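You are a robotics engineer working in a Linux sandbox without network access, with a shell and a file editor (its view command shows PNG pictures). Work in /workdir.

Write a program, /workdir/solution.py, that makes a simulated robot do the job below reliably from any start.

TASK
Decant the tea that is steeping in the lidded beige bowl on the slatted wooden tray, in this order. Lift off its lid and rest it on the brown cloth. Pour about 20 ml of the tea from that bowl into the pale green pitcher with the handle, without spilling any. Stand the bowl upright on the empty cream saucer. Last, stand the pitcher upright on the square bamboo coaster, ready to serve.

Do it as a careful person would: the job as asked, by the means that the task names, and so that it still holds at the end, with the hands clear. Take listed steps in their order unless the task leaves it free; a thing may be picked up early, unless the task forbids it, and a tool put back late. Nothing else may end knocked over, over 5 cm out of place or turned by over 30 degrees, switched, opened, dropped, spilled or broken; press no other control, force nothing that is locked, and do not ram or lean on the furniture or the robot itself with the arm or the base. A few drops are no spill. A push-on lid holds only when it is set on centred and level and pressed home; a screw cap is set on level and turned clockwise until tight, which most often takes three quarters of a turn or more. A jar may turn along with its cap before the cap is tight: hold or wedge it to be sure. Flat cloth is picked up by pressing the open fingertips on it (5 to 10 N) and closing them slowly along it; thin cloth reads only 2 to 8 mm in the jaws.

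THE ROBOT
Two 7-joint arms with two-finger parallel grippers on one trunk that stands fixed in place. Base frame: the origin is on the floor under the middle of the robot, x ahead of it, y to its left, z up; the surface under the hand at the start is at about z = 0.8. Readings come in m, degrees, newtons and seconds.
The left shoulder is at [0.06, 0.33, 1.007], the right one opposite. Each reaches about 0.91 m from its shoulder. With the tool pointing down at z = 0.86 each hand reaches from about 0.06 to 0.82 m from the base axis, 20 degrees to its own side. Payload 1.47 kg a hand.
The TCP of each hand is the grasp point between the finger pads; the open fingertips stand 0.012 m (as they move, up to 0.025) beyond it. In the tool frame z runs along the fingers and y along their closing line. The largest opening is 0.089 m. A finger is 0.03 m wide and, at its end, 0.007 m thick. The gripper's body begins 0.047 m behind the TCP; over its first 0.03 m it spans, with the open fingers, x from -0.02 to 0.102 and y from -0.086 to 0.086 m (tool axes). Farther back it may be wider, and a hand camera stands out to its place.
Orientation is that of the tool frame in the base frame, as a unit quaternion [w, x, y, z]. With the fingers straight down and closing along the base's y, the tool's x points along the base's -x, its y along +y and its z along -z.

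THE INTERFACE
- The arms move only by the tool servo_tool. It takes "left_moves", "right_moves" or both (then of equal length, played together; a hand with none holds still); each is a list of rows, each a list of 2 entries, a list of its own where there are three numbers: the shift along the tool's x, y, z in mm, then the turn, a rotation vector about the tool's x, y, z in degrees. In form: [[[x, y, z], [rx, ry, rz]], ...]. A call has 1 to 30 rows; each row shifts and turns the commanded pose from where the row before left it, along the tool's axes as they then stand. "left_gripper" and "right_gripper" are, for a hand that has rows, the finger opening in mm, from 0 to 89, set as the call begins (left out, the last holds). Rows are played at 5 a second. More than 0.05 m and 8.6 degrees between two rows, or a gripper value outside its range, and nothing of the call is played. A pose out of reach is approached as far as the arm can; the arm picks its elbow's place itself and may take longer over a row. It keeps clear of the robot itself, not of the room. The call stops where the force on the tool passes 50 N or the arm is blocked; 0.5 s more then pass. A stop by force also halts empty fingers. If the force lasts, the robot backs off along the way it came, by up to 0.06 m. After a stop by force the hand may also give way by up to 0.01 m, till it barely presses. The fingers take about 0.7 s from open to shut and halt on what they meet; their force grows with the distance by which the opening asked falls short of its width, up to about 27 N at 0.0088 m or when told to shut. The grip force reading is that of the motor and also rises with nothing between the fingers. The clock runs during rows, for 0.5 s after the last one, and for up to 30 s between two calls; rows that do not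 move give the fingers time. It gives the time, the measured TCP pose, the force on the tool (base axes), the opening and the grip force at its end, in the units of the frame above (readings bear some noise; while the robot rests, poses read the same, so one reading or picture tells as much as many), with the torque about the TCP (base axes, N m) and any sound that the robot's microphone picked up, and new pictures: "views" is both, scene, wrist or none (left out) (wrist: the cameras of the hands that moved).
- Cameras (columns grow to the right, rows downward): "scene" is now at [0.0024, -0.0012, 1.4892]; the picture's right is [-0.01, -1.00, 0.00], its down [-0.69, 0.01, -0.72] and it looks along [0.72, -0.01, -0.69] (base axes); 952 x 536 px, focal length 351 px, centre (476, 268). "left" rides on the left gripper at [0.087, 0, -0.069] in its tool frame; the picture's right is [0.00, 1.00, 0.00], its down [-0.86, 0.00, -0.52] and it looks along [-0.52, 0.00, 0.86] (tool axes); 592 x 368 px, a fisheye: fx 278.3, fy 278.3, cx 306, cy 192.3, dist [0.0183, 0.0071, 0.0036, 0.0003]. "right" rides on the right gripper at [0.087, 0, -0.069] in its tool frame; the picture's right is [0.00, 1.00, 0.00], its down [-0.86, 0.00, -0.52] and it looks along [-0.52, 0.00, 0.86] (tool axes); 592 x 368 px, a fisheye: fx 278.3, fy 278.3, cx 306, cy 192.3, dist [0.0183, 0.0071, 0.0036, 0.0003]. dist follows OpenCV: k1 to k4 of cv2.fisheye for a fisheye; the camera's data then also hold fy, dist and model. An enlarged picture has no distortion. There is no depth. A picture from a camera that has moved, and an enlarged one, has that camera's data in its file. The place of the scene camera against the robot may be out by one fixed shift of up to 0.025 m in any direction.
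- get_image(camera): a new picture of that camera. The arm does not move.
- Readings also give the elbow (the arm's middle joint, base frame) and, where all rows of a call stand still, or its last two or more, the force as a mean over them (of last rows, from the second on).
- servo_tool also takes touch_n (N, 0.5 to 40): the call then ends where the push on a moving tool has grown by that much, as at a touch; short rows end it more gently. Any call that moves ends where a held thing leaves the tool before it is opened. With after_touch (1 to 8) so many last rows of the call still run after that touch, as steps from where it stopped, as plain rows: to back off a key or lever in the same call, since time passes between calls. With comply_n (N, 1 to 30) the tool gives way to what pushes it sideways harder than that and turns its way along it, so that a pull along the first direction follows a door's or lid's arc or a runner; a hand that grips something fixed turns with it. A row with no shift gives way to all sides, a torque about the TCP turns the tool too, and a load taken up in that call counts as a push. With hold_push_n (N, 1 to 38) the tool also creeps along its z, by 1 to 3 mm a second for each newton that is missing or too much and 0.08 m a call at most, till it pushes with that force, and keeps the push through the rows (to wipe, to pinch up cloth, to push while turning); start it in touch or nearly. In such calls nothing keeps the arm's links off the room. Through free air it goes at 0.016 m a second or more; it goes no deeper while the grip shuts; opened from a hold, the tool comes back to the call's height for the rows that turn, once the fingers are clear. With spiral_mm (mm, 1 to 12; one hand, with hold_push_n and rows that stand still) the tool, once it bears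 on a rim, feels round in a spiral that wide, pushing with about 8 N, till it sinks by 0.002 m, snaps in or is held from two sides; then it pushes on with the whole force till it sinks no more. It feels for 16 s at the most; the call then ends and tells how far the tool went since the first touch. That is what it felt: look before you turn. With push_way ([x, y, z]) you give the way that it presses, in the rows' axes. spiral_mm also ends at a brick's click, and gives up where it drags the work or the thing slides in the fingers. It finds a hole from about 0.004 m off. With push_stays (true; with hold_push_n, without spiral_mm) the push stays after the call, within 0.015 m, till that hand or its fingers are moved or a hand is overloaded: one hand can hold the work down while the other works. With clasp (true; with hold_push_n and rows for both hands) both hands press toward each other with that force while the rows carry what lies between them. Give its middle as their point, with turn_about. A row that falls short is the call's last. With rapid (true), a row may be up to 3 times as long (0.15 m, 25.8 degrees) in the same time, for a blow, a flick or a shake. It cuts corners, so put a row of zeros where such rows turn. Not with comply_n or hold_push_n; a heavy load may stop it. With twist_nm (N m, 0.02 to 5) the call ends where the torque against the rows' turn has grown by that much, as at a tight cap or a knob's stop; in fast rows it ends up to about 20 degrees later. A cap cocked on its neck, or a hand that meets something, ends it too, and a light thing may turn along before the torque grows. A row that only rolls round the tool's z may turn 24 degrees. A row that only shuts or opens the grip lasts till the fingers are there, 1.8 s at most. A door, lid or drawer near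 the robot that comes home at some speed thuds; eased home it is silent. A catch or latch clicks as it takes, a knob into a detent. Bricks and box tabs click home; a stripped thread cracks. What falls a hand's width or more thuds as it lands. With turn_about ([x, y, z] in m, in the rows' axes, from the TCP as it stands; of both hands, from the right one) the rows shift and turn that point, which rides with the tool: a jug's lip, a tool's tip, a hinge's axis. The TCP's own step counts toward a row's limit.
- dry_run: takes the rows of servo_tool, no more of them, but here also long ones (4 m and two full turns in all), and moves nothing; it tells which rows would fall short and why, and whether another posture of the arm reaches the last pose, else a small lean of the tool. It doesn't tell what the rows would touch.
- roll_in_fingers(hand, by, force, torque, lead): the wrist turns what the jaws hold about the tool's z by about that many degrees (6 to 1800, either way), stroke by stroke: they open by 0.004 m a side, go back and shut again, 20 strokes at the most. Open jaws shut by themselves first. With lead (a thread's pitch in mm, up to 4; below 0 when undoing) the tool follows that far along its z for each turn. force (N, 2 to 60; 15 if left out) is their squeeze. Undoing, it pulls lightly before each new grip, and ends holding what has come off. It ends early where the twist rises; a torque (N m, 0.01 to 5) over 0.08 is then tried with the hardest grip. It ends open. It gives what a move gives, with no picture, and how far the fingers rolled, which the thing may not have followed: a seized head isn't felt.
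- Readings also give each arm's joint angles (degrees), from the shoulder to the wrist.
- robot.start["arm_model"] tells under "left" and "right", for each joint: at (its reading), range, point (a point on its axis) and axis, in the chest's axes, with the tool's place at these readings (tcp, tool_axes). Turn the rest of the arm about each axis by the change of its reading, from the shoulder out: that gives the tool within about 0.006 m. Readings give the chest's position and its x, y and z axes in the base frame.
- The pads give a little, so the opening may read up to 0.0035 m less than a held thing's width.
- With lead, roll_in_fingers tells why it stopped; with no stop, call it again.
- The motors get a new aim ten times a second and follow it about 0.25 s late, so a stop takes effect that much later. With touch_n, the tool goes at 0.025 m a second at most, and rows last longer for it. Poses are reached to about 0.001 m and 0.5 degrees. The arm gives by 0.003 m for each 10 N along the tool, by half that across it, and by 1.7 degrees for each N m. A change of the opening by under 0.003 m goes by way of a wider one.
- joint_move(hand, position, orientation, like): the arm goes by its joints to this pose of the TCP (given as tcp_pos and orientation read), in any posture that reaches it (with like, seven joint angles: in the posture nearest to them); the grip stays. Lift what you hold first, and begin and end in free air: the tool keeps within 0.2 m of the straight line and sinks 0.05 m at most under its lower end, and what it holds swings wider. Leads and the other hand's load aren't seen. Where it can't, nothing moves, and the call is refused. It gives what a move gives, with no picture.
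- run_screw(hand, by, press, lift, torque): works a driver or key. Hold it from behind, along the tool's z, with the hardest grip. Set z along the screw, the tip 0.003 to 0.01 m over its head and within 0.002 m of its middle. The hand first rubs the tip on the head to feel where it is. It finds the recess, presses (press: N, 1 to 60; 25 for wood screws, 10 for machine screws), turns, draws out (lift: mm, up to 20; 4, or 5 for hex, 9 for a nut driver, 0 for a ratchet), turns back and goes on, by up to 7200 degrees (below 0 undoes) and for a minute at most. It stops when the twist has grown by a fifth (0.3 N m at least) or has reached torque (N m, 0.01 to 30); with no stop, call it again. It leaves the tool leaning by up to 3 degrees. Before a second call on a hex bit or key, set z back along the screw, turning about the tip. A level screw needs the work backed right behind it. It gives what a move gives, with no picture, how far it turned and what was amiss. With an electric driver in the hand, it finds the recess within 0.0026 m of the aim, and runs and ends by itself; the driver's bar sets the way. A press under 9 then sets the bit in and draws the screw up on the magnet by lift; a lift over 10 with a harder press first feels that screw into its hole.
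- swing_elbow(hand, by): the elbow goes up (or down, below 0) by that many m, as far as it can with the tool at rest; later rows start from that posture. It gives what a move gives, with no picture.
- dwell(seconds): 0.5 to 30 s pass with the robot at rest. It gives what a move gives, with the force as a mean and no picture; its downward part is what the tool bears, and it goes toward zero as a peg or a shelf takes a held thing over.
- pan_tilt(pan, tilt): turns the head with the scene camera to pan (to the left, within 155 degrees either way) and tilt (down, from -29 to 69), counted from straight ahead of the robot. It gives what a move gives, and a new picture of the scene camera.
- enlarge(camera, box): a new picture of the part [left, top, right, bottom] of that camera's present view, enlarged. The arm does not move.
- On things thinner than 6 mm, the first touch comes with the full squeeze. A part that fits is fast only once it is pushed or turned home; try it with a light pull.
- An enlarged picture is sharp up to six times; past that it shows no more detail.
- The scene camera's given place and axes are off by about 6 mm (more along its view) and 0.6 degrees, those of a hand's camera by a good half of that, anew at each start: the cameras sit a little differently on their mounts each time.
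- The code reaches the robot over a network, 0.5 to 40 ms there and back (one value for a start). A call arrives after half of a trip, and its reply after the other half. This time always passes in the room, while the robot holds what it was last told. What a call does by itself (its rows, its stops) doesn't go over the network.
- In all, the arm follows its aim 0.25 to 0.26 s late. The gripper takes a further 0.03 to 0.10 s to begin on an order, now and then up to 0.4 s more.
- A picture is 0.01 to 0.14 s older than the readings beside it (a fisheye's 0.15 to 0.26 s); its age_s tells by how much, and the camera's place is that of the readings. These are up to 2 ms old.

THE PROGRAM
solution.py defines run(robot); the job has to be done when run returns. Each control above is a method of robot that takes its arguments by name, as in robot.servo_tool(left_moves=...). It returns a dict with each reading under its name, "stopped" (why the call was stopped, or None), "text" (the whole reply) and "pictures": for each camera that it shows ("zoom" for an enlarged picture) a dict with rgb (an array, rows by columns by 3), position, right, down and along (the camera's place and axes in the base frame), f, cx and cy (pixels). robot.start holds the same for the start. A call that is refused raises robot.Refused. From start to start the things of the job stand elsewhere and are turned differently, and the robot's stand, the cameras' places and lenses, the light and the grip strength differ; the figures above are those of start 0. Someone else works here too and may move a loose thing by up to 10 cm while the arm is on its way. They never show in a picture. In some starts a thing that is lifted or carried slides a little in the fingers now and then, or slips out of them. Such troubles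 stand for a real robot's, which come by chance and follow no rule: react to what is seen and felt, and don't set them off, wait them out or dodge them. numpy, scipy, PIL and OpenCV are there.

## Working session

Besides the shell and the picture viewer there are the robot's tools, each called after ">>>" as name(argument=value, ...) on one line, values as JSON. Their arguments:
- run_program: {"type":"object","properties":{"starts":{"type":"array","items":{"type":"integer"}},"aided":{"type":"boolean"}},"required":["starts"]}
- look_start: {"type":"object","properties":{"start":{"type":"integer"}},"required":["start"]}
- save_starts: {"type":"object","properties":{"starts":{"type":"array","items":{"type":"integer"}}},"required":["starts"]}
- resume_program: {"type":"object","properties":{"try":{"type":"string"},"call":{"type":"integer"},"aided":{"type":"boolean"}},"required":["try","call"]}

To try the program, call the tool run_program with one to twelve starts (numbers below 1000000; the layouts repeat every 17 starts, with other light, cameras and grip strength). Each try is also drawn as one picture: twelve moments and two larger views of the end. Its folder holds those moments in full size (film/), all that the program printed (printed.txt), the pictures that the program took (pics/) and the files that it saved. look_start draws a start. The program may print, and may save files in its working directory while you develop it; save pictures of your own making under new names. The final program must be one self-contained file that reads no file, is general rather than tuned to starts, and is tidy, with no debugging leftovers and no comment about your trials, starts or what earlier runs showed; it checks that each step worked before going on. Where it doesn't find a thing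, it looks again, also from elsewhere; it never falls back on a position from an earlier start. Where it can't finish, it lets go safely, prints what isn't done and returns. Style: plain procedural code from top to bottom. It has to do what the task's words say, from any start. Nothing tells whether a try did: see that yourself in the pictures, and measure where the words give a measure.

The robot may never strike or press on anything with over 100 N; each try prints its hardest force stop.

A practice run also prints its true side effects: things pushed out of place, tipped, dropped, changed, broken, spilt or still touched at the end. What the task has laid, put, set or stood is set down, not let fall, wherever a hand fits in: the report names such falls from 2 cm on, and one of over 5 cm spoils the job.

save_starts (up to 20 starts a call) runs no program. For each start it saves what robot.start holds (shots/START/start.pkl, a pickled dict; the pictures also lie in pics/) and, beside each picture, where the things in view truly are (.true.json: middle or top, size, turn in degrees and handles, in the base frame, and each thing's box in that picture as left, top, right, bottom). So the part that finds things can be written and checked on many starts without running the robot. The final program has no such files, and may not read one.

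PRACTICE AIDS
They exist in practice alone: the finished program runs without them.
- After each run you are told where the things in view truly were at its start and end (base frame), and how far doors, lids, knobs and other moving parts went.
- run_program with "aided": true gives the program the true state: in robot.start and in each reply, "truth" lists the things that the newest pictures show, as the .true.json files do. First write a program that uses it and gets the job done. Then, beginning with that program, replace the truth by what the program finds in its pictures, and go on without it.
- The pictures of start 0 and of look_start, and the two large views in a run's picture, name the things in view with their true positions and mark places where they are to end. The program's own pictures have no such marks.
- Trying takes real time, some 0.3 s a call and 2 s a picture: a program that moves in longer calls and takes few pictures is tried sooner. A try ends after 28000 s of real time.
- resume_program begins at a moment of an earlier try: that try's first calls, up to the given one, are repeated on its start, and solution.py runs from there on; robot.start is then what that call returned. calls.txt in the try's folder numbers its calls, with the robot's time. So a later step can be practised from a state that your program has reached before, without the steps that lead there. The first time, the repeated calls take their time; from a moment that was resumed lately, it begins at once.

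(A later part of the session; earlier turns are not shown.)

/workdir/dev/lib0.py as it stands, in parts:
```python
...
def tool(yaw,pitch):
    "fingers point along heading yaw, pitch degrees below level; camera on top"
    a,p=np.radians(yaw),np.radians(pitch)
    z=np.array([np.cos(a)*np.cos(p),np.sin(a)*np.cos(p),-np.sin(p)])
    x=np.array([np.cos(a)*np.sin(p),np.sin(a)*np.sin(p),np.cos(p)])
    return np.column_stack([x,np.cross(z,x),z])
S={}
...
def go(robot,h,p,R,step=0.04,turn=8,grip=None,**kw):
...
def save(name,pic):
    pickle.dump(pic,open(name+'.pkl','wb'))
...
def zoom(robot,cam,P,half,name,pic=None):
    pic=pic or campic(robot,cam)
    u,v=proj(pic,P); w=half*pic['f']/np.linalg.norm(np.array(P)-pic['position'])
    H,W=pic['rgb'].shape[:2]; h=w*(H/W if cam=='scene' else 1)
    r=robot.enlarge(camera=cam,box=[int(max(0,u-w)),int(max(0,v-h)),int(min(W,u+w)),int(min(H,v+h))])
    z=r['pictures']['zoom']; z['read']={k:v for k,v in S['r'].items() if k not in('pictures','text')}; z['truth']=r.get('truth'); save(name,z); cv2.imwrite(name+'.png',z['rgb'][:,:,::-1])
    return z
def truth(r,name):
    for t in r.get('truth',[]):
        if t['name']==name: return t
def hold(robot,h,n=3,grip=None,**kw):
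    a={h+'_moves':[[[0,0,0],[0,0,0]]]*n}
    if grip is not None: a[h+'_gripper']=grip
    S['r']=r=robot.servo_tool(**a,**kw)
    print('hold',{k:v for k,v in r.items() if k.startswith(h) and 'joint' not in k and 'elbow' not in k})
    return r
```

>>> run_program(starts=[0])

```text
start 0: the program ran to its end; ended at 131 s after 32 calls; force stops 0; side effects: none; picture: runs/003_start0/film.png
truly, at the start (base frame, m): gaiwan lid middle [0.674, -0.177, 0.909], turned -90.0 degrees; tea cloth middle [0.563, 0.282, 0.803]; gaiwan bowl middle [0.674, -0.177, 0.878], turned -90.0 degrees; tea pitcher middle [0.37, -0.004, 0.837], turned 112.0 degrees; gaiwan saucer middle [0.756, -0.153, 0.857], turned -90.0 degrees; bamboo coaster middle [0.407, -0.232, 0.804], turned 33.0 degrees; tea cup middle [0.61, -0.005, 0.866], turned -90.0 degrees; third tassel lock tip middle [0.536, -0.176, 0.842], turned to 0.1 degrees (shut -80.0, open 80.0); second tassel lock tip middle [0.537, -0.169, 0.843], turned to 0.1 degrees (shut -80.0, open 80.0); fourth tassel lock tip middle [0.538, -0.184, 0.842], turned to 0.0 degrees (shut -80.0, open 80.0); fifth tassel lock tip middle [0.538, -0.191, 0.84], turned to 0.0 degrees (shut -80.0, open 80.0); first tassel lock tip middle [0.535, -0.161, 0.841], turned to 1.1 degrees (shut -80.0, open 80.0); fourth tassel lock middle [0.568, -0.187, 0.858], turned to -0.1 degrees (shut -80.0, open 80.0); third tassel lock middle [0.568, -0.182, 0.858], turned to -0.1 degrees (shut -80.0, open 80.0); fifth tassel lock middle [0.568, -0.191, 0.857], turned to -0.1 degrees (shut -80.0, open 80.0); second tassel lock middle [0.569, -0.178, 0.858], turned to -0.1 degrees (shut -80.0, open 80.0)
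truly, at the end (base frame, m): gaiwan lid middle [0.674, -0.177, 0.909], turned -90.0 degrees; tea cloth middle [0.563, 0.282, 0.803]; gaiwan bowl middle [0.674, -0.177, 0.878], turned -90.0 degrees; tea pitcher middle [0.37, -0.004, 0.837], turned 112.0 degrees; gaiwan saucer middle [0.756, -0.153, 0.857], turned -90.0 degrees; bamboo coaster middle [0.407, -0.232, 0.804], turned 33.0 degrees; tea cup middle [0.61, -0.005, 0.866], turned -90.0 degrees; second tassel lock middle [0.569, -0.178, 0.858], turned to -0.1 degrees (shut -80.0, open 80.0); first tassel lock tip middle [0.535, -0.161, 0.841], turned to 1.1 degrees (shut -80.0, open 80.0); first tassel lock middle [0.569, -0.173, 0.857], turned to -0.1 degrees (shut -80.0, open 80.0); third tassel lock middle [0.568, -0.182, 0.858], turned to -0.1 degrees (shut -80.0, open 80.0); second tassel lock tip middle [0.537, -0.169, 0.843], turned to 0.1 degrees (shut -80.0, open 80.0); third tassel lock tip middle [0.536, -0.176, 0.842], turned to 0.1 degrees (shut -80.0, open 80.0); fourth tassel lock middle [0.568, -0.187, 0.858], turned to -0.1 degrees (shut -80.0, open 80.0); fifth tassel lock middle [0.568, -0.191, 0.857], turned to -0.1 degrees (shut -80.0, open 80.0); fourth tassel lock tip middle [0.538, -0.184, 0.842], turned to 0.0 degrees (shut -80.0, open 80.0)
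truly, parts that move: third tassel lock tip turns from -80 (shut) to 80 (open) degrees: 0.1 at the start, 0.1 to 0.1 on the way, 0.1 at the end; second tassel lock tip turns from -80 (shut) to 80 (open) degrees: 0.1 at the start, 0.1 to 0.1 on the way, 0.1 at the end; fourth tassel lock tip turns from -80 (shut) to 80 (open) degrees: 0 at the start, 0 to 0 on the way, 0 at the end; fifth tassel lock tip turns from -80 (shut) to 80 (open) degrees: 0 at the start, 0 to 0 on the way, 0 at the end; first tassel lock tip turns from -80 (shut) to 80 (open) degrees: 1.1 at the start, 1.1 to 1.1 on the way, 1.1 at the end; fourth tassel lock turns from -80 (shut) to 80 (open) degrees: -0.1 at the start, -0.1 to -0.1 on the way, -0.1 at the end; third tassel lock turns from -80 (shut) to 80 (open) degrees: -0.1 at the start, -0.1 to -0.1 on the way, -0.1 at the end; fifth tassel lock turns from -80 (shut) to 80 (open) degrees: -0.1 at the start, -0.1 to -0.1 on the way, -0.1 at the end
d {'right_tcp_pos': [0.4497, -0.1202, 1.1006], 'right_orientation': [-0.001, 1.0, 0.003, -0.001], 'right_force': [-0.5, -0.1, -0.2], 'right_mean force': [-0.11, 0.08, -0.03], 'right_ft_torque': [0.01, -0.01, 0.0], 'right_width': 0.0754, 'right_gripper_force': 0.2}
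1 {'left_force': [0.4, -0.6, -0.6], 'left_mean force': [-0.01, -0.03, -0.22], 'left_ft_torque': [0.04, 0.0, -0.01], 'left_gripper_force': 0.1, 'right_force': [-0.1, 0.2, -0.6], 'right_mean force': [0.06, 0.14, -0.12], 'right_ft_torque': [0.02, -0.01, 0.02], 'right_gripper_force': 0.1}
5 {'left_force': [-1.4, 0.5, -0.1], 'left_mean force': [0.04, -0.01, -0.06], 'left_ft_torque': [0.0, 0.03, 0.01], 'left_gripper_force': 0.2, 'right_force': [0.1, -0.4, -0.6], 'right_mean force': [0.08, 0.0, 0.03], 'right_ft_torque': [0.01, 0.03, 0.02], 'right_gripper_force': 0.1}
30 {'left_force': [-1.1, 0.3, -0.5], 'left_mean force': [0.04, 0.03, -0.01], 'left_ft_torque': [-0.04, 0.02, 0.03], 'left_gripper_force': 0.1, 'right_force': [-0.7, -0.2, 0.6], 'right_mean force': [0.02, 0.01, -0.03], 'right_ft_torque': [-0.01, 0.01, -0.01], 'right_gripper_force': 0.1}
30 {'left_force': [0.4, 0.1, 0.1], 'left_mean force': [0.01, -0.04, 0.02], 'left_ft_torque': [0.03, 0.02, -0.01], 'left_gripper_force': 0.0, 'right_force': [0.2, -0.6, -0.2], 'right_mean force': [0.01, 0.01, 0.03], 'right_ft_torque': [0.01, 0.0, -0.03], 'right_gripper_force': 0.1}
30 {'left_force': [0.4, -0.5, 0.3], 'left_mean force': [-0.06, -0.02, 0.01], 'left_ft_torque': [0.01, 0.0, 0.03], 'left_gripper_force': 0.0, 'right_force': [0.2, 0.1, -0.1], 'right_mean force': [-0.01, 0.02, 0.02], 'right_ft_torque': [-0.02, -0.01, 0.02], 'right_gripper_force': 0.1}
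clock: 131.3
left_tcp_pos: [0.4503, 0.1194, 1.0502]
left_orientation: [0.502, 0.498, -0.5, 0.5]
left_force: [0.4, -0.5, 0.3]
left_mean force: [-0.06, -0.02, 0.01]
left_ft_torque: [0.01, 0.0, 0.03]
left_width: 0.0888
left_gripper_force: 0.0
left_joint angles: [88.4, -42.6, -83.2, 139.3, 61.5, 56.9, -127.3]
left_elbow: [0.106, 0.5263, 1.229]
right_tcp_pos: [0.4497, -0.1202, 1.1006]
right_orientation: [-0.001, 1.0, 0.003, -0.001]
right_force: [0.2, 0.1, -0.1]
right_mean force: [-0.01, 0.02, 0.02]
right_ft_torque: [-0.02, -0.01, 0.02]
right_width: 0.0754
right_gripper_force: 0.1
right_joint angles: [21.9, -6.7, 5.8, 102.3, 0.8, 84.3, 27.3]
right_elbow: [0.0746, -0.3182, 1.3005]
chest position: [0.0, -0.0001, 1.0068]
chest axes: [[1.0, 0.0, 0.0], [0.0, 1.0, 0.0], [0.0, 0.0, 1.0]]
head pan, tilt: [-9.9, 43.9]
```

```bash
cd /workdir; cut -c1-300 runs/003_start0/printed.txt | head -20; cat > dev/mont.py <<'E'
import sys
from PIL import Image
out,cols,w=sys.argv[1],int(sys.argv[2]),int(sys.argv[3])
ims=[Image.open(p).convert('RGB') for p in sys.argv[4:]]
ims=[m.resize((w,int(m.height*w/m.width)),Image.LANCZOS) for m in ims]
h=max(m.height for m in ims)
W=Image.new('RGB',(w*cols,h*((len(ims)+cols-1)//cols)))
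for i,m in enumerate(ims): W.paste(m,(i%cols*w,i//cols*h))
W.save(out)
E
d=runs/003_start0; python3 dev/mont.py dev/m.png 3 592 $d/side1.png $d/grip_top.png $d/grip_a.png $d/grip_b.png $d/grip_c.png $d/grip_d.png
```

```text
left to [0.4  0.25 1.12] err [ 0.4 -0.2  0.2] 0.3 [15.7, -23.7, -1.9, 114.8, -0.6, 89.0, -76.0] [0.5, -0.6, 0.1] 0.0888
right to [ 0.45 -0.35  1.12] err [ 0.3 -0.2  0.1] 0.28 [44.5, -21.2, -37.5, 107.8, -12.5, 89.5, -81.0] [0.2, 0.6, 0.2] 0.0889
right to [ 0.6302 -0.2973  1.0026] err [ 0.4 -0.9  0.7] 0.43 [22.4, 32.0, -53.2, 109.2, 98.0, 104.2, -130.9] [-0.2, 0.1, -0.4] 0.0889
right to [ 0.6302 -0.2973  0.9026] err [-0.4  0.3 -0.1] 0.11 [18.2, 44.3, -48.2, 109.1, 103.3, 107.1, -140.4] [0.0, -0.1, 0.4] 0.0889
hold {'right_tcp_pos': [0.6295, -0.2973, 0.9025], 'right_orientation': [-0.368, 0.628, 0.438, 0.527], 'right_force': [-0.3, 0.4, -0.4], 'right_mean force': [-0.14, -0.1, 0.07], 'right_ft_torque': [-0.01, 0.04, 0.03], 'right_width': 0.0889, 'right_gripper_force': 0.0}
right to [ 0.45 -0.12  1.  ] err [ 0.1 -1.   0.5] 0.48 [50.7, -27.3, -37.1, 163.6, 142.5, 48.9, -171.8] [0.0, 0.6, 0.4] 0.0889
left to [0.42 0.1  1.1 ] err [ 0.5  0.5 -0.8] 0.52 [33.5, -42.3, 2.7, 156.5, 57.4, 10.4, -60.2] [-0.4, 0.1, 0.3] 0.0888
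hold {'right_tcp_pos': [0.4492, -0.1211, 0.9994], 'right_orientation': [-0.271, 0.654, 0.274, 0.652], 'right_force': [-0.3, -0.5, -0.8], 'right_mean force': [0.12, 0.22, 0.08], 'right_ft_torque': [0.04, -0.02, -0.03], 'right_width': 0.0889, 'right_gripper_force': 0.1}
right to [ 0.45 -0.12  1.1 ] err [1.  1.1 0. ] 0.42 [26.9, -6.2, 1.4, 101.9, 0.1, 84.5, -61.3] [-1.1, 0.8, 0.3] 0.0889
left to [0.45 0.12 1.05] err [ 0.1 -1.1  0.2] 0.63 [88.7, -42.7, -83.4, 139.2, 61.4, 57.1, -127.4] [-0.4, 0.0, 0.9] 0.0888
hold {'right_tcp_pos': [0.4512, -0.1191, 1.1005], 'right_orientation': [-0.001, 0.71, 0.705, -0.001], 'right_force': [0.2, -0.4, -0.1], 'right_mean force': [0.09, 0.03, 0.06], 'right_ft_torque': [-0.02, 0.03, 0.01], 'right_width': 0.0889, 'right_gripper_force': 0.1}
hold {'right_tcp_pos': [0.4512, -0.119, 1.1005], 'right_orientation': [-0.001, 0.71, 0.705, -0.001], 'right_force': [0.8, -0.6, -0.2], 'right_mean force': [0.08, 0.0, 0.08], 'right_ft_torque': [0.02, -0.02, -0.03], 'right_width': 0.0196, 'right_gripper_force': 0.1}
right to [ 0.45 -0.12  1.1 ] err [-0.3 -0.1  0.6] 0.28 [21.9, -6.7, 5.8, 102.3, 0.9, 84.3, 27.5] [-0.5, -0.2, -0.1] 0.0754
hold {'right_tcp_pos': [0.4497, -0.1202, 1.1006], 'right_orientation': [-0.001, 1.0, 0.003, -0.001], 'right_force': [-0.5, -0.1, -0.2], 'right_mean force': [-0.11, 0.08, -0.03], 'right_ft_torque': [0.01, -0.01, 0.0], 'right_width': 0.0754, 'right_gripper_force': 0.2}
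1 {'left_force': [0.4, -0.6, -0.6], 'left_mean force': [-0.01, -0.03, -0.22], 'left_ft_torque': [0.04, 0.0, -0.01], 'left_gripper_force': 0.1, 'right_force': [-0.1, 0.2, -0.6], 'right_mean force': [0.06, 0.14, -0.12], 'right_ft_torque': [0.02, -0.01, 0.02], 'right_gripper_force': 0.1}
5 {'left_force': [-1.4, 0.5, -0.1], 'left_mean force': [0.04, -0.01, -0.06], 'left_ft_torque': [0.0, 0.03, 0.01], 'left_gripper_force': 0.2, 'right_force': [0.1, -0.4, -0.6], 'right_mean force': [0.08, 0.0, 0.03], 'right_ft_torque': [0.01, 0.03, 0.02], 'right_gripper_force': 0.1}
30 {'left_force': [-1.1, 0.3, -0.5], 'left_mean force': [0.04, 0.03, -0.01], 'left_ft_torque': [-0.04, 0.02, 0.03], 'left_gripper_force': 0.1, 'right_force': [-0.7, -0.2, 0.6], 'right_mean force': [0.02, 0.01, -0.03], 'right_ft_torque': [-0.01, 0.01, -0.01], 'right_gripper_force': 0.1}
30 {'left_force': [0.4, 0.1, 0.1], 'left_mean force': [0.01, -0.04, 0.02], 'left_ft_torque': [0.03, 0.02, -0.01], 'left_gripper_force': 0.0, 'right_force': [0.2, -0.6, -0.2], 'right_mean force': [0.01, 0.01, 0.03], 'right_ft_torque': [0.01, 0.0, -0.03], 'right_gripper_force': 0.1}
30 {'left_force': [0.4, -0.5, 0.3], 'left_mean force': [-0.06, -0.02, 0.01], 'left_ft_torque': [0.01, 0.0, 0.03], 'left_gripper_force': 0.0, 'right_force': [0.2, 0.1, -0.1], 'right_mean force': [-0.01, 0.02, 0.02], 'right_ft_torque': [-0.02, -0.01, 0.02], 'right_gripper_force': 0.1}
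clock: 131.3
```

View /workdir/dev/m.png

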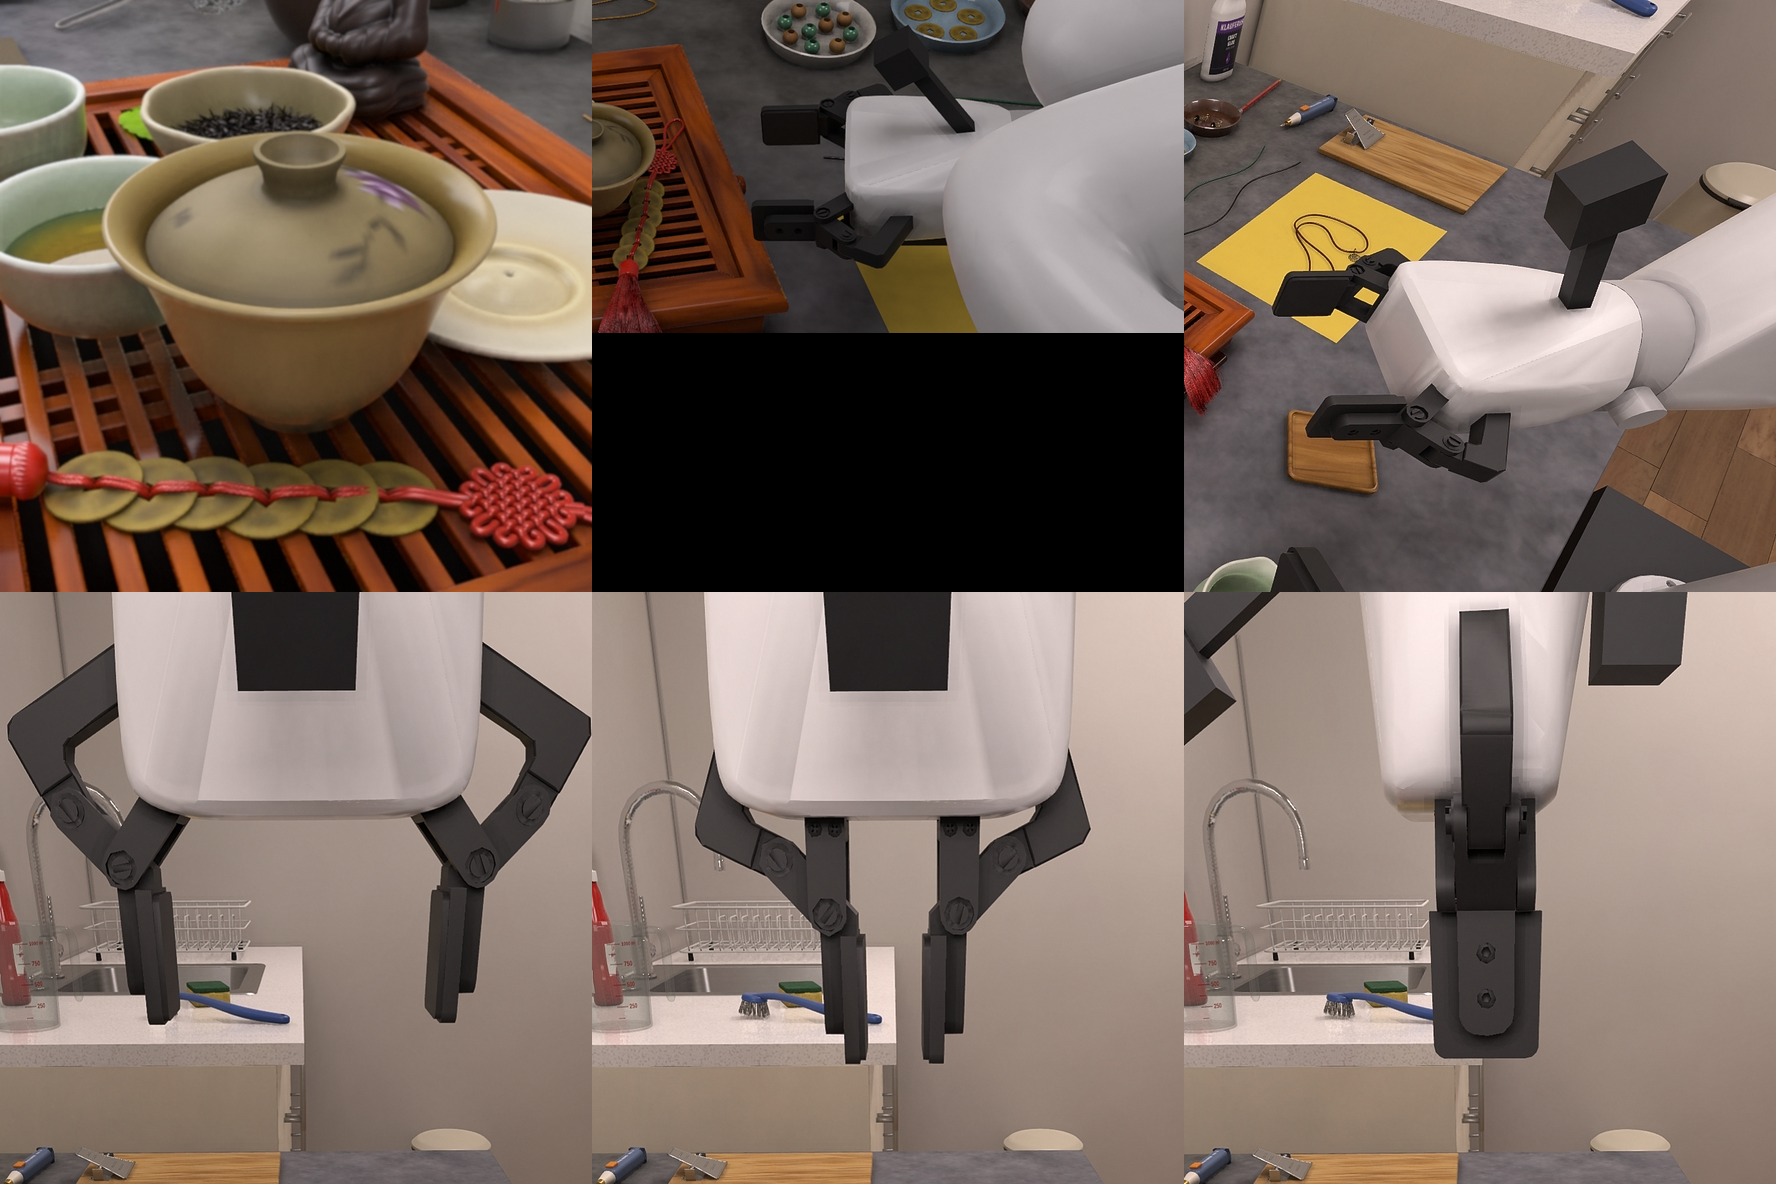

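```bash
cd /workdir; cat dev/lib0.py > solution.py; cat >> solution.py <<'E'
def run(robot):
    S['r']=robot.start
    S['r']=robot.pan_tilt(pan=0,tilt=44)
    K=np.array([0.674,-0.177,0.921])
    go(robot,'left',[0.30,0.45,1.12],tool(-90,90))
    go(robot,'right',[0.45,-0.25,1.12],tool(90,90))
    R=tool(20,60)
    go(robot,'right',K+[0,0,0.08],R,grip=40)
    hold(robot,'right')
    zoom(robot,'right',K,0.07,'lid0')
    go(robot,'right',K+[0,0,0.021],R,step=0.01,touch_n=4)
    hold(robot,'right',views='wrist')
    hold(robot,'right',6,8,views='wrist')
    zoom(robot,'scene',K,0.1,'lid1')
    go(robot,'right',K+[0,0,0.08],R,step=0.01)
    r=hold(robot,'right',views='both')
    print(truth(r,'gaiwan lid'),truth(r,'gaiwan bowl'))
    zoom(robot,'scene',K,0.12,'lid2')
    C=np.array([0.563,0.282,0.806+0.023])
    R=tool(50,60)
    go(robot,'right',[0.56,0.05,1.0],R,step=0.025)
    go(robot,'right',[C[0],C[1],1.0],R,step=0.025)
    r=go(robot,'right',C+[0,0,0.04],R,step=0.02,views='both')
    print(truth(r,'gaiwan lid'))
    r=go(robot,'right',C+[0,0,0.012],R,step=0.002,touch_n=2,views='both')
    print(truth(r,'gaiwan lid'),r['text'])
    hold(robot,'right',4,40)
    r=go(robot,'right',C+[0,0,0.15],R,step=0.02,views='both')
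    print(truth(r,'gaiwan lid'))
    go(robot,'right',[0.56,0.05,1.0],R,grip=89)
    B=np.array([0.674,-0.177,0.89])
    go(robot,'right',B+[0,0,0.1],tool(40,60))
    hold(robot,'right')
    z=zoom(robot,'right',B,0.06,'tea0'); print(z['truth'])
    R=tool(75,15)
    go(robot,'right',B-0.10*R[:,2]+[0,0,0.1],R)
    hold(robot,'right')
    zoom(robot,'right',B,0.06,'tea1')
    zoom(robot,'scene',B,0.1,'tea2')
    go(robot,'right',B-0.10*R[:,2]+[0,0,0.0],R)
    hold(robot,'right')
    zoom(robot,'right',B,0.06,'tea3')
E
```

```text
(no output)
```

>>> run_program(starts=[0], aided=true)

```text
start 0: the program ran to its end; ended at 47 s after 37 calls; force stops 0; side effects: none; picture: runs/004_start0/film.png
truly, at the start (base frame, m): gaiwan lid middle [0.674, -0.177, 0.909], turned -90.0 degrees; tea cloth middle [0.563, 0.282, 0.803]; gaiwan bowl middle [0.674, -0.177, 0.878], turned -90.0 degrees; tea pitcher middle [0.37, -0.004, 0.837], turned 112.0 degrees; gaiwan saucer middle [0.756, -0.153, 0.857], turned -90.0 degrees; bamboo coaster middle [0.407, -0.232, 0.804], turned 33.0 degrees; tea cup middle [0.61, -0.005, 0.866], turned -90.0 degrees; third tassel lock tip middle [0.536, -0.176, 0.842], turned to 0.1 degrees (shut -80.0, open 80.0); second tassel lock tip middle [0.537, -0.169, 0.843], turned to 0.1 degrees (shut -80.0, open 80.0); fourth tassel lock tip middle [0.538, -0.184, 0.842], turned to 0.0 degrees (shut -80.0, open 80.0); fifth tassel lock tip middle [0.538, -0.191, 0.84], turned to 0.0 degrees (shut -80.0, open 80.0); first tassel lock tip middle [0.535, -0.161, 0.841], turned to 1.1 degrees (shut -80.0, open 80.0); fourth tassel lock middle [0.568, -0.187, 0.858], turned to -0.1 degrees (shut -80.0, open 80.0);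 third tassel lock middle [0.568, -0.182, 0.858], turned to -0.1 degrees (shut -80.0, open 80.0); fifth tassel lock middle [0.568, -0.191, 0.857], turned to -0.1 degrees (shut -80.0, open 80.0); second tassel lock middle [0.569, -0.178, 0.858], turned to -0.1 degrees (shut -80.0, open 80.0)
truly, at the end (base frame, m): gaiwan lid middle [0.563, 0.282, 0.816], turned -59.0 degrees; tea cloth middle [0.563, 0.282, 0.803]; gaiwan bowl middle [0.674, -0.177, 0.878], turned -90.0 degrees; tea pitcher middle [0.37, -0.004, 0.837], turned 112.0 degrees; gaiwan saucer middle [0.756, -0.153, 0.857], turned -90.0 degrees; bamboo coaster middle [0.407, -0.232, 0.804], turned 33.0 degrees; fifth charm coin middle [0.665, -0.218, 0.852], turned to -0.0 degrees (shut -25.0, open 25.0); fourth charm coin middle [0.651, -0.214, 0.852], turned to 0.0 degrees (shut -25.0, open 25.0); sixth charm coin middle [0.679, -0.223, 0.851], turned to -0.0 degrees (shut -25.0, open 25.0); coin charm middle [0.639, -0.207, 0.853], turned -90.0 degrees; charm knot middle [0.706, -0.237, 0.852], turned to -0.0 degrees (shut -70.0, open 70.0); second charm coin middle [0.625, -0.202, 0.852], turned to -0.0 degrees (shut -25.0, open 25.0); first charm coin middle [0.613, -0.195, 0.852], turned to -0.0 degrees (shut -25.0, open 25.0); charm loop middle [0.737, -0.255, 0.851], turned to -0.1 degrees (shut -100.0, open 100.0); tassel middle [0.595, -0.189, 0.858], turned to 0.1 degrees (shut -70.0, open 70.0); fifth tassel lock middle [0.568, -0.191, 0.857], turned to -0.2 degrees (shut -80.0, open 80.0)
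truly, parts that move: third tassel lock tip turns from -80 (shut) to 80 (open) degrees: 0.1 at the start, 0.1 to 0.1 on the way, 0.1 at the end; second tassel lock tip turns from -80 (shut) to 80 (open) degrees: 0.1 at the start, 0.1 to 0.1 on the way, 0.1 at the end; fourth tassel lock tip turns from -80 (shut) to 80 (open) degrees: 0 at the start, 0 to 0 on the way, 0 at the end; fifth tassel lock tip turns from -80 (shut) to 80 (open) degrees: 0 at the start, 0 to 0 on the way, 0 at the end; first tassel lock tip turns from -80 (shut) to 80 (open) degrees: 1.1 at the start, 1.1 to 1.1 on the way, 1.1 at the end; fourth tassel lock turns from -80 (shut) to 80 (open) degrees: -0.1 at the start, -0.3 to -0.1 on the way, -0.3 at the end; third tassel lock turns from -80 (shut) to 80 (open) degrees: -0.1 at the start, -0.1 to -0.1 on the way, -0.1 at the end; fifth tassel lock turns from -80 (shut) to 80 (open) degrees: -0.1 at the start, -0.2 to -0.1 on the way, -0.2 at the end
 'fifth charm coin', 'centre': [0.665, -0.218, 0.852], 'moves': 'turns', 'axis': [-0.27, -0.96, 0.0], 'pivot': [0.659, -0.216, 0.852], 'now': -0.0, 'shut_open': [-25.0, 25.0]}, {'name': 'fourth charm coin', 'centre': [0.651, -0.214, 0.852], 'moves': 'turns', 'axis': [-0.5, -0.86, 0.0], 'pivot': [0.645, -0.211, 0.852], 'now': 0.0, 'shut_open': [-25.0, 25.0]}, {'name': 'coin charm', 'centre': [0.639, -0.207, 0.853], 'size': [0.025, 0.025, 0.005], 'yaw': -90.0, 'tilt': 0, 'foot_top_z': [0.85, 0.855]}, {'name': 'tea cup', 'centre': [0.635, -0.112, 0.866], 'size': [0.075, 0.075, 0.033], 'yaw': -90.0, 'tilt': 0, 'foot_top_z': [0.85, 0.883]}, {'name': 'second charm coin', 'centre': [0.625, -0.202, 0.852], 'moves': 'turns', 'axis': [-0.31, -0.95, 0.0], 'pivot': [0.632, -0.205, 0.852], 'now': -0.0, 'shut_open':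 [-25.0, 25.0]}, {'name': 'first charm coin', 'centre': [0.613, -0.195, 0.852], 'moves': 'turns', 'axis': [-0.53, -0.85, 0.0], 'pivot': [0.62, -0.199, 0.852], 'now': -0.0, 'shut_open': [-25.0, 25.0]}, {'name': 'charm knot', 'centre': [0.706, -0.237, 0.852], 'moves': 'turns', 'axis': [-0.48, -0.88, 0.0], 'pivot': [0.691, -0.229, 0.851], 'now': -0.0, 'shut_open': [-70.0, 70.0]}, {'name': 'tassel', 'centre': [0.595, -0.189, 0.858], 'moves': 'turns', 'axis': [-0.26, -0.96, 0.0], 'pivot': [0.604, -0.192, 0.857], 'now': 0.1, 'shut_open': [-70.0, 70.0]}, {'name': 'slatted tray grid', 'centre': [0.701, -0.098, 0.846], 'size': [0.336, 0.236, 0.008], 'yaw': -90.0, 'tilt': 0, 'foot_top_z': [0.842, 0.85]}, {'name': 'second tassel lock', 'centre': [0.569, -0.178, 0.858], 'moves': 'turns', 'axis': [-0.36, -0.93, 0.0], 'pivot': [0.59, -0.186, 0.86], 'now': -0.2, 'shut_open': [-80.0, 80.0]}]
right to [ 0.649  -0.2703  1.0159] err [ 0.  -0.5 -1.2] 0.33 [0.1, 24.9, -20.8, 101.3, 82.6, 89.1, -125.7] [-0.1, -0.3, 0.3] 0.0889
hold {'right_tcp_pos': [0.6488, -0.2705, 1.0144], 'right_orientation': [-0.368, 0.631, 0.483, 0.483], 'right_force': [-0.5, -0.2, 0.6], 'right_mean force': [0.13, -0.05, -0.07], 'right_ft_torque': [0.03, -0.02, -0.01], 'right_width': 0.0889, 'right_gripper_force': 0.0}
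right to [ 0.649  -0.2703  0.9159] err [0.2 0.  0.7] 0.33 [-0.2, 35.2, -20.6, 102.1, 86.4, 89.2, -136.0] [0.0, 0.0, 0.1] 0.0889
hold {'right_tcp_pos': [0.6492, -0.2702, 0.9161], 'right_orientation': [-0.373, 0.628, 0.483, 0.483], 'right_force': [-0.1, 0.5, 0.0], 'right_mean force': [0.07, -0.29, -0.06], 'right_ft_torque': [-0.01, 0.0, -0.05], 'right_width': 0.0889, 'right_gripper_force': 0.0}
```

```bash
cd /workdir; d=$(ls -d runs/* | tail -1); cut -c1-330 $d/printed.txt | grep -v '^left'; python3 dev/mont.py dev/m.png 3 592 $d/lid0.png $d/tea0.png $d/tea1.png $d/tea3.png $d/lid1.png $d/lid2.png; cat $d/calls.txt | tail -3
```

```text
right to [ 0.45 -0.25  1.12] err [ 0.9 -0.1  0.4] 0.18 [46.6, -16.9, -28.7, 106.6, -8.1, 88.4, -70.7] [0.8, 0.8, 0.0] 0.0889
right to [ 0.674 -0.177  1.001] err [-0.4  0.3  0.2] 0.16 [45.0, 13.7, -33.8, 108.3, 20.6, 31.8, -20.9] [-0.2, 0.0, -0.4] 0.0402
hold {'right_tcp_pos': [0.6734, -0.1766, 1.0014], 'right_orientation': [-0.046, 0.951, 0.168, 0.255], 'right_force': [-0.4, 0.4, 0.2], 'right_mean force': [0.24, 0.01, -0.35], 'right_ft_torque': [-0.03, 0.02, 0.01], 'right_width': 0.0402, 'right_gripper_force': 0.0}
right to [ 0.674 -0.177  0.942] err [-0.4 -0.1 -1.1] 0.22 [41.5, 18.1, -29.1, 112.4, 27.8, 23.8, -27.0] [0.9, 0.7, 0.1] 0.0402
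hold {'right_tcp_pos': [0.6736, -0.1769, 0.9416], 'right_orientation': [-0.046, 0.951, 0.169, 0.255], 'right_force': [0.6, 0.4, -0.2], 'right_mean force': [-0.16, -0.01, -0.21], 'right_ft_torque': [0.01, -0.02, 0.0], 'right_width': 0.0402, 'right_gripper_force': 0.2}
hold {'right_tcp_pos': [0.6736, -0.1768, 0.9416], 'right_orientation': [-0.046, 0.951, 0.168, 0.255], 'right_force': [-0.3, -0.2, 0.3], 'right_mean force': [-0.16, 0.08, -0.03], 'right_ft_torque': [0.0, -0.02, 0.0], 'right_width': 0.021, 'right_gripper_force': 27.1}
right to [ 0.674 -0.177  1.001] err [ 0.   0.8 -0.1] 0.19 [43.8, 13.5, -32.4, 108.3, 20.0, 31.6, -20.5] [0.2, -0.2, 0.2] 0.021
hold {'right_tcp_pos': [0.674, -0.1763, 1.0006], 'right_orientation': [-0.046, 0.951, 0.169, 0.255], 'right_force': [0.0, -0.3, 0.0], 'right_mean force': [0.31, 0.13, -0.32], 'right_ft_torque': [-0.03, 0.0, -0.01], 'right_width': 0.021, 'right_gripper_force': 26.9}
{'name': 'gaiwan lid', 'centre': [0.675, -0.176, 0.969], 'size': [0.074, 0.074, 0.023], 'yaw': -90.0, 'tilt': 0, 'foot_top_z': [0.957, 0.98], 'handles': [[0.675, -0.176, 0.976]]} {'name': 'gaiwan bowl', 'centre': [0.674, -0.177, 0.878], 'size': [0.092, 0.092, 0.057], 'yaw': -90.0, 'tilt': 0, 'foot_top_z': [0.85, 0.906]}
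right to [0.56 0.05 1.  ] err [ 2.   0.  -0.4] 0.5 [56.7, 12.3, -22.3, 108.4, 21.0, 32.5, -28.4] [-0.9, -1.3, -0.2] 0.021
right to [0.563 0.282 1.   ] err [-1.9  0.6  0. ] 0.31 [59.5, 48.4, -17.1, 53.7, 16.1, 49.5, -5.8] [0.2, 0.2, -0.7] 0.021
right to [0.563 0.282 0.869] err [ 0.9 -0.7  0.4] 0.18 [60.8, 54.1, -16.2, 65.5, 20.2, 32.3, -9.8] [0.1, 0.1, 0.4] 0.021
{'name': 'gaiwan lid', 'centre': [0.565, 0.282, 0.837], 'size': [0.074, 0.074, 0.023], 'yaw': -60.0, 'tilt': 0, 'foot_top_z': [0.826, 0.849], 'handles': [[0.565, 0.282, 0.845]]}
stopped stopped in row 14 (right hand): the force on the tool changed by as much as was asked; the commanded pose now lies on the row's line, as far along as the tool got
right to [0.563 0.282 0.841] err [-0.3 -0.4  7.3] 0.23 [60.6, 55.7, -15.5, 66.1, 20.3, 30.1, -10.0] [-0.3, -0.7, 0.9] 0.021
{'name': 'gaiwan lid', 'centre': [0.563, 0.282, 0.816], 'size': [0.074, 0.074, 0.023], 'yaw': -60.0, 'tilt': 0, 'foot_top_z': [0.804, 0.827], 'handles': [[0.563, 0.282, 0.824]]} clock: 30.9
right_tcp_pos: [0.5627, 0.2816, 0.8483]
right_orientation: [-0.108, 0.875, 0.408, 0.236]
right_force: [-0.3, -0.7, 0.9]
right_ft_torque: [-0.03, 0.0, 0.01]
right_width: 0.021
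right_gripper_force: 27.2
right_joint angles: [60.6, 55.7, -15.5, 66.1, 20.3, 30.1, -10.0]
right_elbow: [0.2041, -0.0998, 1.1292]
right joints allow a turn about the tool's z of: [200.0, -190.0]
chest position: [0.0, -0.0001, 1.0068]
chest axes: [[1.0, 0.0, 0.0], [0.0, 1.0, 0.0], [0.0, 0.0, 1.0]]
head pan, tilt: [0.0, 43.9]
stopped in row 14 (right hand): the force on the tool changed by as much as was asked; the commanded pose now lies on the row's line, as far along as the tool got
hold {'right_tcp_pos': [0.5616, 0.2815, 0.8483], 'right_orientation': [-0.108, 0.875, 0.408, 0.236], 'right_force': [-0.1, -1.2, -0.7], 'right_mean force': [0.11, -0.18, -0.11], 'right_ft_torque': [0.0, 0.0, 0.01], 'right_width': 0.0406, 'right_gripper_force': 0.0}
right to [0.563 0.282 0.979] err [ 1.6 -0.1 -0.1] 0.31 [59.4, 49.3, -16.9, 55.4, 16.6, 47.3, -6.5] [-1.2, -0.3, -0.2] 0.0406
{'name': 'gaiwan lid', 'centre': [0.563, 0.282, 0.816], 'size': [0.074, 0.074, 0.023], 'yaw': -59.0, 'tilt': 0, 'foot_top_z': [0.805, 0.828], 'handles': [[0.563, 0.282, 0.824]]}
right to [0.56 0.05 1.  ] err [1.3 1.4 0.1] 0.28 [53.5, 12.0, -18.8, 108.4, 20.7, 32.5, -28.9] [-0.1, 0.3, -0.1] 0.0889
right to [ 0.674 -0.177  0.99 ] err [-0.9 -1.   2.5] 0.11 [34.9, 15.2, -26.7, 104.9, 34.3, 39.3, -52.1] [0.7, 0.6, -0.1] 0.0889
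hold {'right_tcp_pos': [0.673, -0.1779, 0.9923], 'right_orientation': [-0.088, 0.907, 0.331, 0.243], 'right_force': [0.4, 0.1, 0.1], 'right_mean force': [0.07, -0.22, 0.11], 'right_ft_torque': [0.03, 0.02, -0.01], 'right_width': 0.0889, 'right_gripper_force': 0.0}
[{'name': 'gaiwan lid', 'centre': [0.563, 0.282, 0.816], 'size': [0.074, 0.074, 0.023], 'yaw': -59.0, 'tilt': 0, 'foot_top_z': [0.805, 0.828], 'handles': [[0.563, 0.282, 0.824]]}, {'name': 'tea cloth', 'centre': [0.563, 0.282, 0.803], 'corners': [[0.642, 0.364, 0.803], [0.485, 0.371, 0.804], [0.479, 0.204, 0.803], [0.637, 0.196,
right to [ 0.649  -0.2703  1.0159] err [ 0.  -0.5 -1.2] 0.33 [0.1, 24.9, -20.8, 101.3, 82.6, 89.1, -125.7] [-0.1, -0.3, 0.3] 0.0889
hold {'right_tcp_pos': [0.6488, -0.2705, 1.0144], 'right_orientation': [-0.368, 0.631, 0.483, 0.483], 'right_force': [-0.5, -0.2, 0.6], 'right_mean force': [0.13, -0.05, -0.07], 'right_ft_torque': [0.03, -0.02, -0.01], 'right_width': 0.0889, 'right_gripper_force': 0.0}
right to [ 0.649  -0.2703  0.9159] err [0.2 0.  0.7] 0.33 [-0.2, 35.2, -20.6, 102.1, 86.4, 89.2, -136.0] [0.0, 0.0, 0.1] 0.0889
hold {'right_tcp_pos': [0.6492, -0.2702, 0.9161], 'right_orientation': [-0.373, 0.628, 0.483, 0.483], 'right_force': [-0.1, 0.5, 0.0], 'right_mean force': [0.07, -0.29, -0.06], 'right_ft_torque': [-0.01, 0.0, -0.05], 'right_width': 0.0889, 'right_gripper_force': 0.0}
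35 47.0 s servo_tool
36 47.0 s get_image
37 47.0 s enlarge
```

View /workdir/dev/m.png

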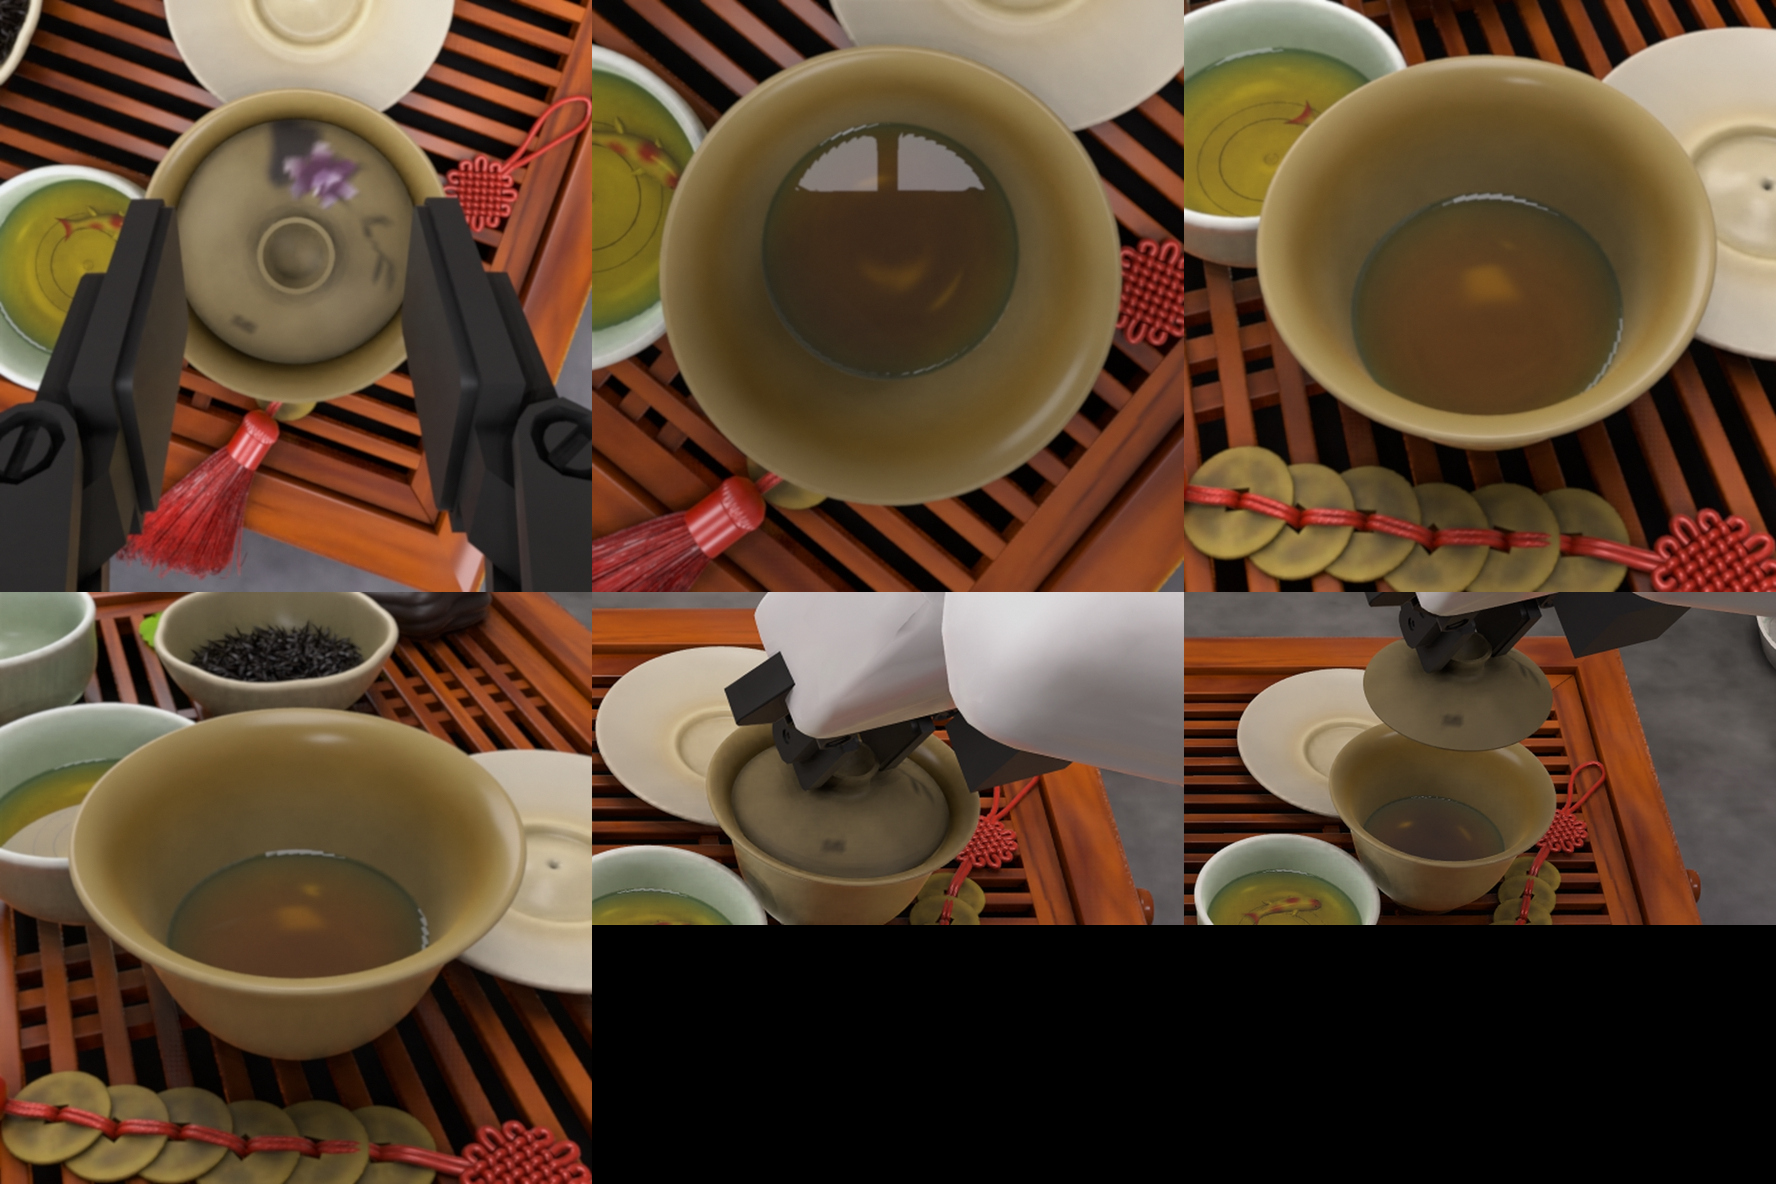

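```bash
cd /workdir; cat > dev/geo.py <<'E'
import numpy as np, cv2, pickle
from scipy.optimize import least_squares
from scipy.ndimage import map_coordinates, gaussian_filter
def load(p): return pickle.load(open(p,'rb'))
def project(pic,P):
    d=np.asarray(P,float)-pic['position']; x,y,z=d@pic['right'],d@pic['down'],d@pic['along']
    if pic.get('model')=='fisheye':
        r=np.hypot(x,y)+1e-12; t=np.arctan2(r,z); k=pic['dist']; td=t*(1+k[0]*t**2+k[1]*t**4+k[2]*t**6+k[3]*t**8)
        return np.stack([pic['cx']+pic['f']*td*x/r,pic['cy']+pic['fy']*td*y/r],-1)
    return np.stack([pic['cx']+pic['f']*x/z,pic['cy']+pic['f']*y/z],-1)
def ray(pic,uv):
    uv=np.asarray(uv,float)
    d=((uv[...,0]-pic['cx'])/pic['f'])[...,None]*pic['right']+((uv[...,1]-pic['cy'])/pic['f'])[...,None]*pic['down']+pic['along']
    return d/np.linalg.norm(d,axis=-1,keepdims=True)
def onz(pic,uv,z):
    d=ray(pic,uv); return pic['position']+d*((z-pic['position'][2])/d[...,2])[...,None]
def circ(c,r,a): return np.stack([c[0]+r*np.cos(a),c[1]+r*np.sin(a),c[2]+0*a],-1)
def edges(pic,c,r,w=8,n=120,a=None):
    a=np.linspace(0,2*np.pi,n,endpoint=False) if a is None else a
    p=project(pic,circ(c,r,a)); t=project(pic,circ(c,r,a+.01))-p; t/=np.linalg.norm(t,axis=1,keepdims=True); nn=np.stack([t[:,1],-t[:,0]],1)
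    s=np.arange(-w,w+.01,.25); q=p[:,None]+s[None,:,None]*nn[:,None]
    im=gaussian_filter(pic['rgb'].astype(float),(1,1,0))
    v=np.stack([map_coordinates(im[...,k],[q[...,1]-.5,q[...,0]-.5],order=1,mode='nearest') for k in range(3)],-1)
    g=np.linalg.norm(v[:,4:]-v[:,:-4],axis=-1); i=g.argmax(1)
    return q[np.arange(len(a)),i+2],g.max(1)
def draw(pic,circles,scale=1):
    im=cv2.resize(pic['rgb'],None,fx=scale,fy=scale,interpolation=cv2.INTER_CUBIC).copy()
    for c,r in circles:
        for p in project(pic,circ(c,r,np.linspace(0,2*np.pi,90))): cv2.circle(im,(int(p[0]*scale),int(p[1]*scale)),1,(0,255,255),-1)
    return im
E
cat > dev/t1.py <<'E'
import sys; sys.path.insert(0,'dev')
from geo import *
from scipy.spatial.transform import Rotation as Rot
d='runs/004_start0/'
pics=[load(d+n+'.pkl') for n in ['lid0','tea0','tea1','tea3']]+[load('runs/003_start0/side1.pkl'),load('runs/002_start0/w_bowl.pkl')]
def toolR(p):
    if 'read' in p:
        q=p['read']['right_orientation']; return Rot.from_quat([q[1],q[2],q[3],q[0]]).as_matrix()
    return np.diag([-1.,1,-1])
def corr(p,x):
    R=toolR(p); D=R@Rot.from_rotvec(x[3:6]).as_matrix()@R.T
    return dict(p,position=p['position']+R@x[:3],right=D@p['right'],down=D@p['down'],along=D@p['along'])
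x=np.array([0,0,0,0,0,0,0.674,-0.177,0.905,0.046])
for w in (20,12,6,4,3):
    E=[edges(corr(p,x),x[6:9],x[9],w)[0] for p in pics]
    def res(x):
        o=[(np.linalg.norm(onz(corr(p,x),e,x[8])[:,:2]-x[6:8],axis=1)-x[9])*1000 for p,e in zip(pics,E)]
        return np.concatenate(o+[x[:3]/0.003,x[3:6]/0.005])
    s=least_squares(res,x,loss='cauchy',f_scale=0.3,x_scale=0.001); x=s.x; print(w,np.round(x*1000,2),np.median(abs(s.fun)))
np.save('dev/cal0.npy',x)
y=np.array([0.873,0.029])
for w in (25,12,6,4):
    E=[edges(corr(p,x),[x[6],x[7],y[0]],y[1],w)[0] for p in pics[1:4]]
    def res(y): return np.concatenate([(np.linalg.norm(onz(corr(p,x),e,y[0])[:,:2]-x[6:8],axis=1)-y[1])*1000 for p,e in zip(pics[1:4],E)])
    s=least_squares(res,y,loss='cauchy',f_scale=0.2,x_scale=0.001); y=s.x; print(w,np.round(y*1000,2),np.median(abs(s.fun)))
ims=[draw(corr(p,x),[(x[6:9],x[9]),([x[6],x[7],y[0]],y[1])]) for p in pics]
cv2.imwrite('dev/m.png',np.vstack([np.hstack(ims[:3]),np.hstack(ims[3:])])[:,:,::-1])
E
python3 dev/t1.py
```

```text
20 [  -2.89   -2.35    3.02  -14.78   -5.62    3.53  675.11 -175.51  905.56
   45.98] 0.30689477501252144
12 [  -3.12   -2.71    2.72  -16.36   -4.11    3.17  675.13 -175.48  905.66
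   45.97] 0.33425706154218554
6 [  -2.9    -2.71    2.85  -16.73   -5.11    3.36  675.18 -175.46  905.63
   45.98] 0.2621334931355336
4 [  -2.9    -2.64    2.79  -16.8    -4.85    3.79  675.2  -175.46  905.67
   45.99] 0.2591681148800193
3 [  -2.85   -2.58    2.7   -16.53   -4.79    3.86  675.19 -175.47  905.7
   45.99] 0.23277389828842143
25 [874.18  30.  ] 1.141041140183277
12 [873.61  30.13] 0.9435100505930365
6 [873.35  30.21] 0.6377516636384017
4 [873.28  30.28] 0.49588948271563593
```

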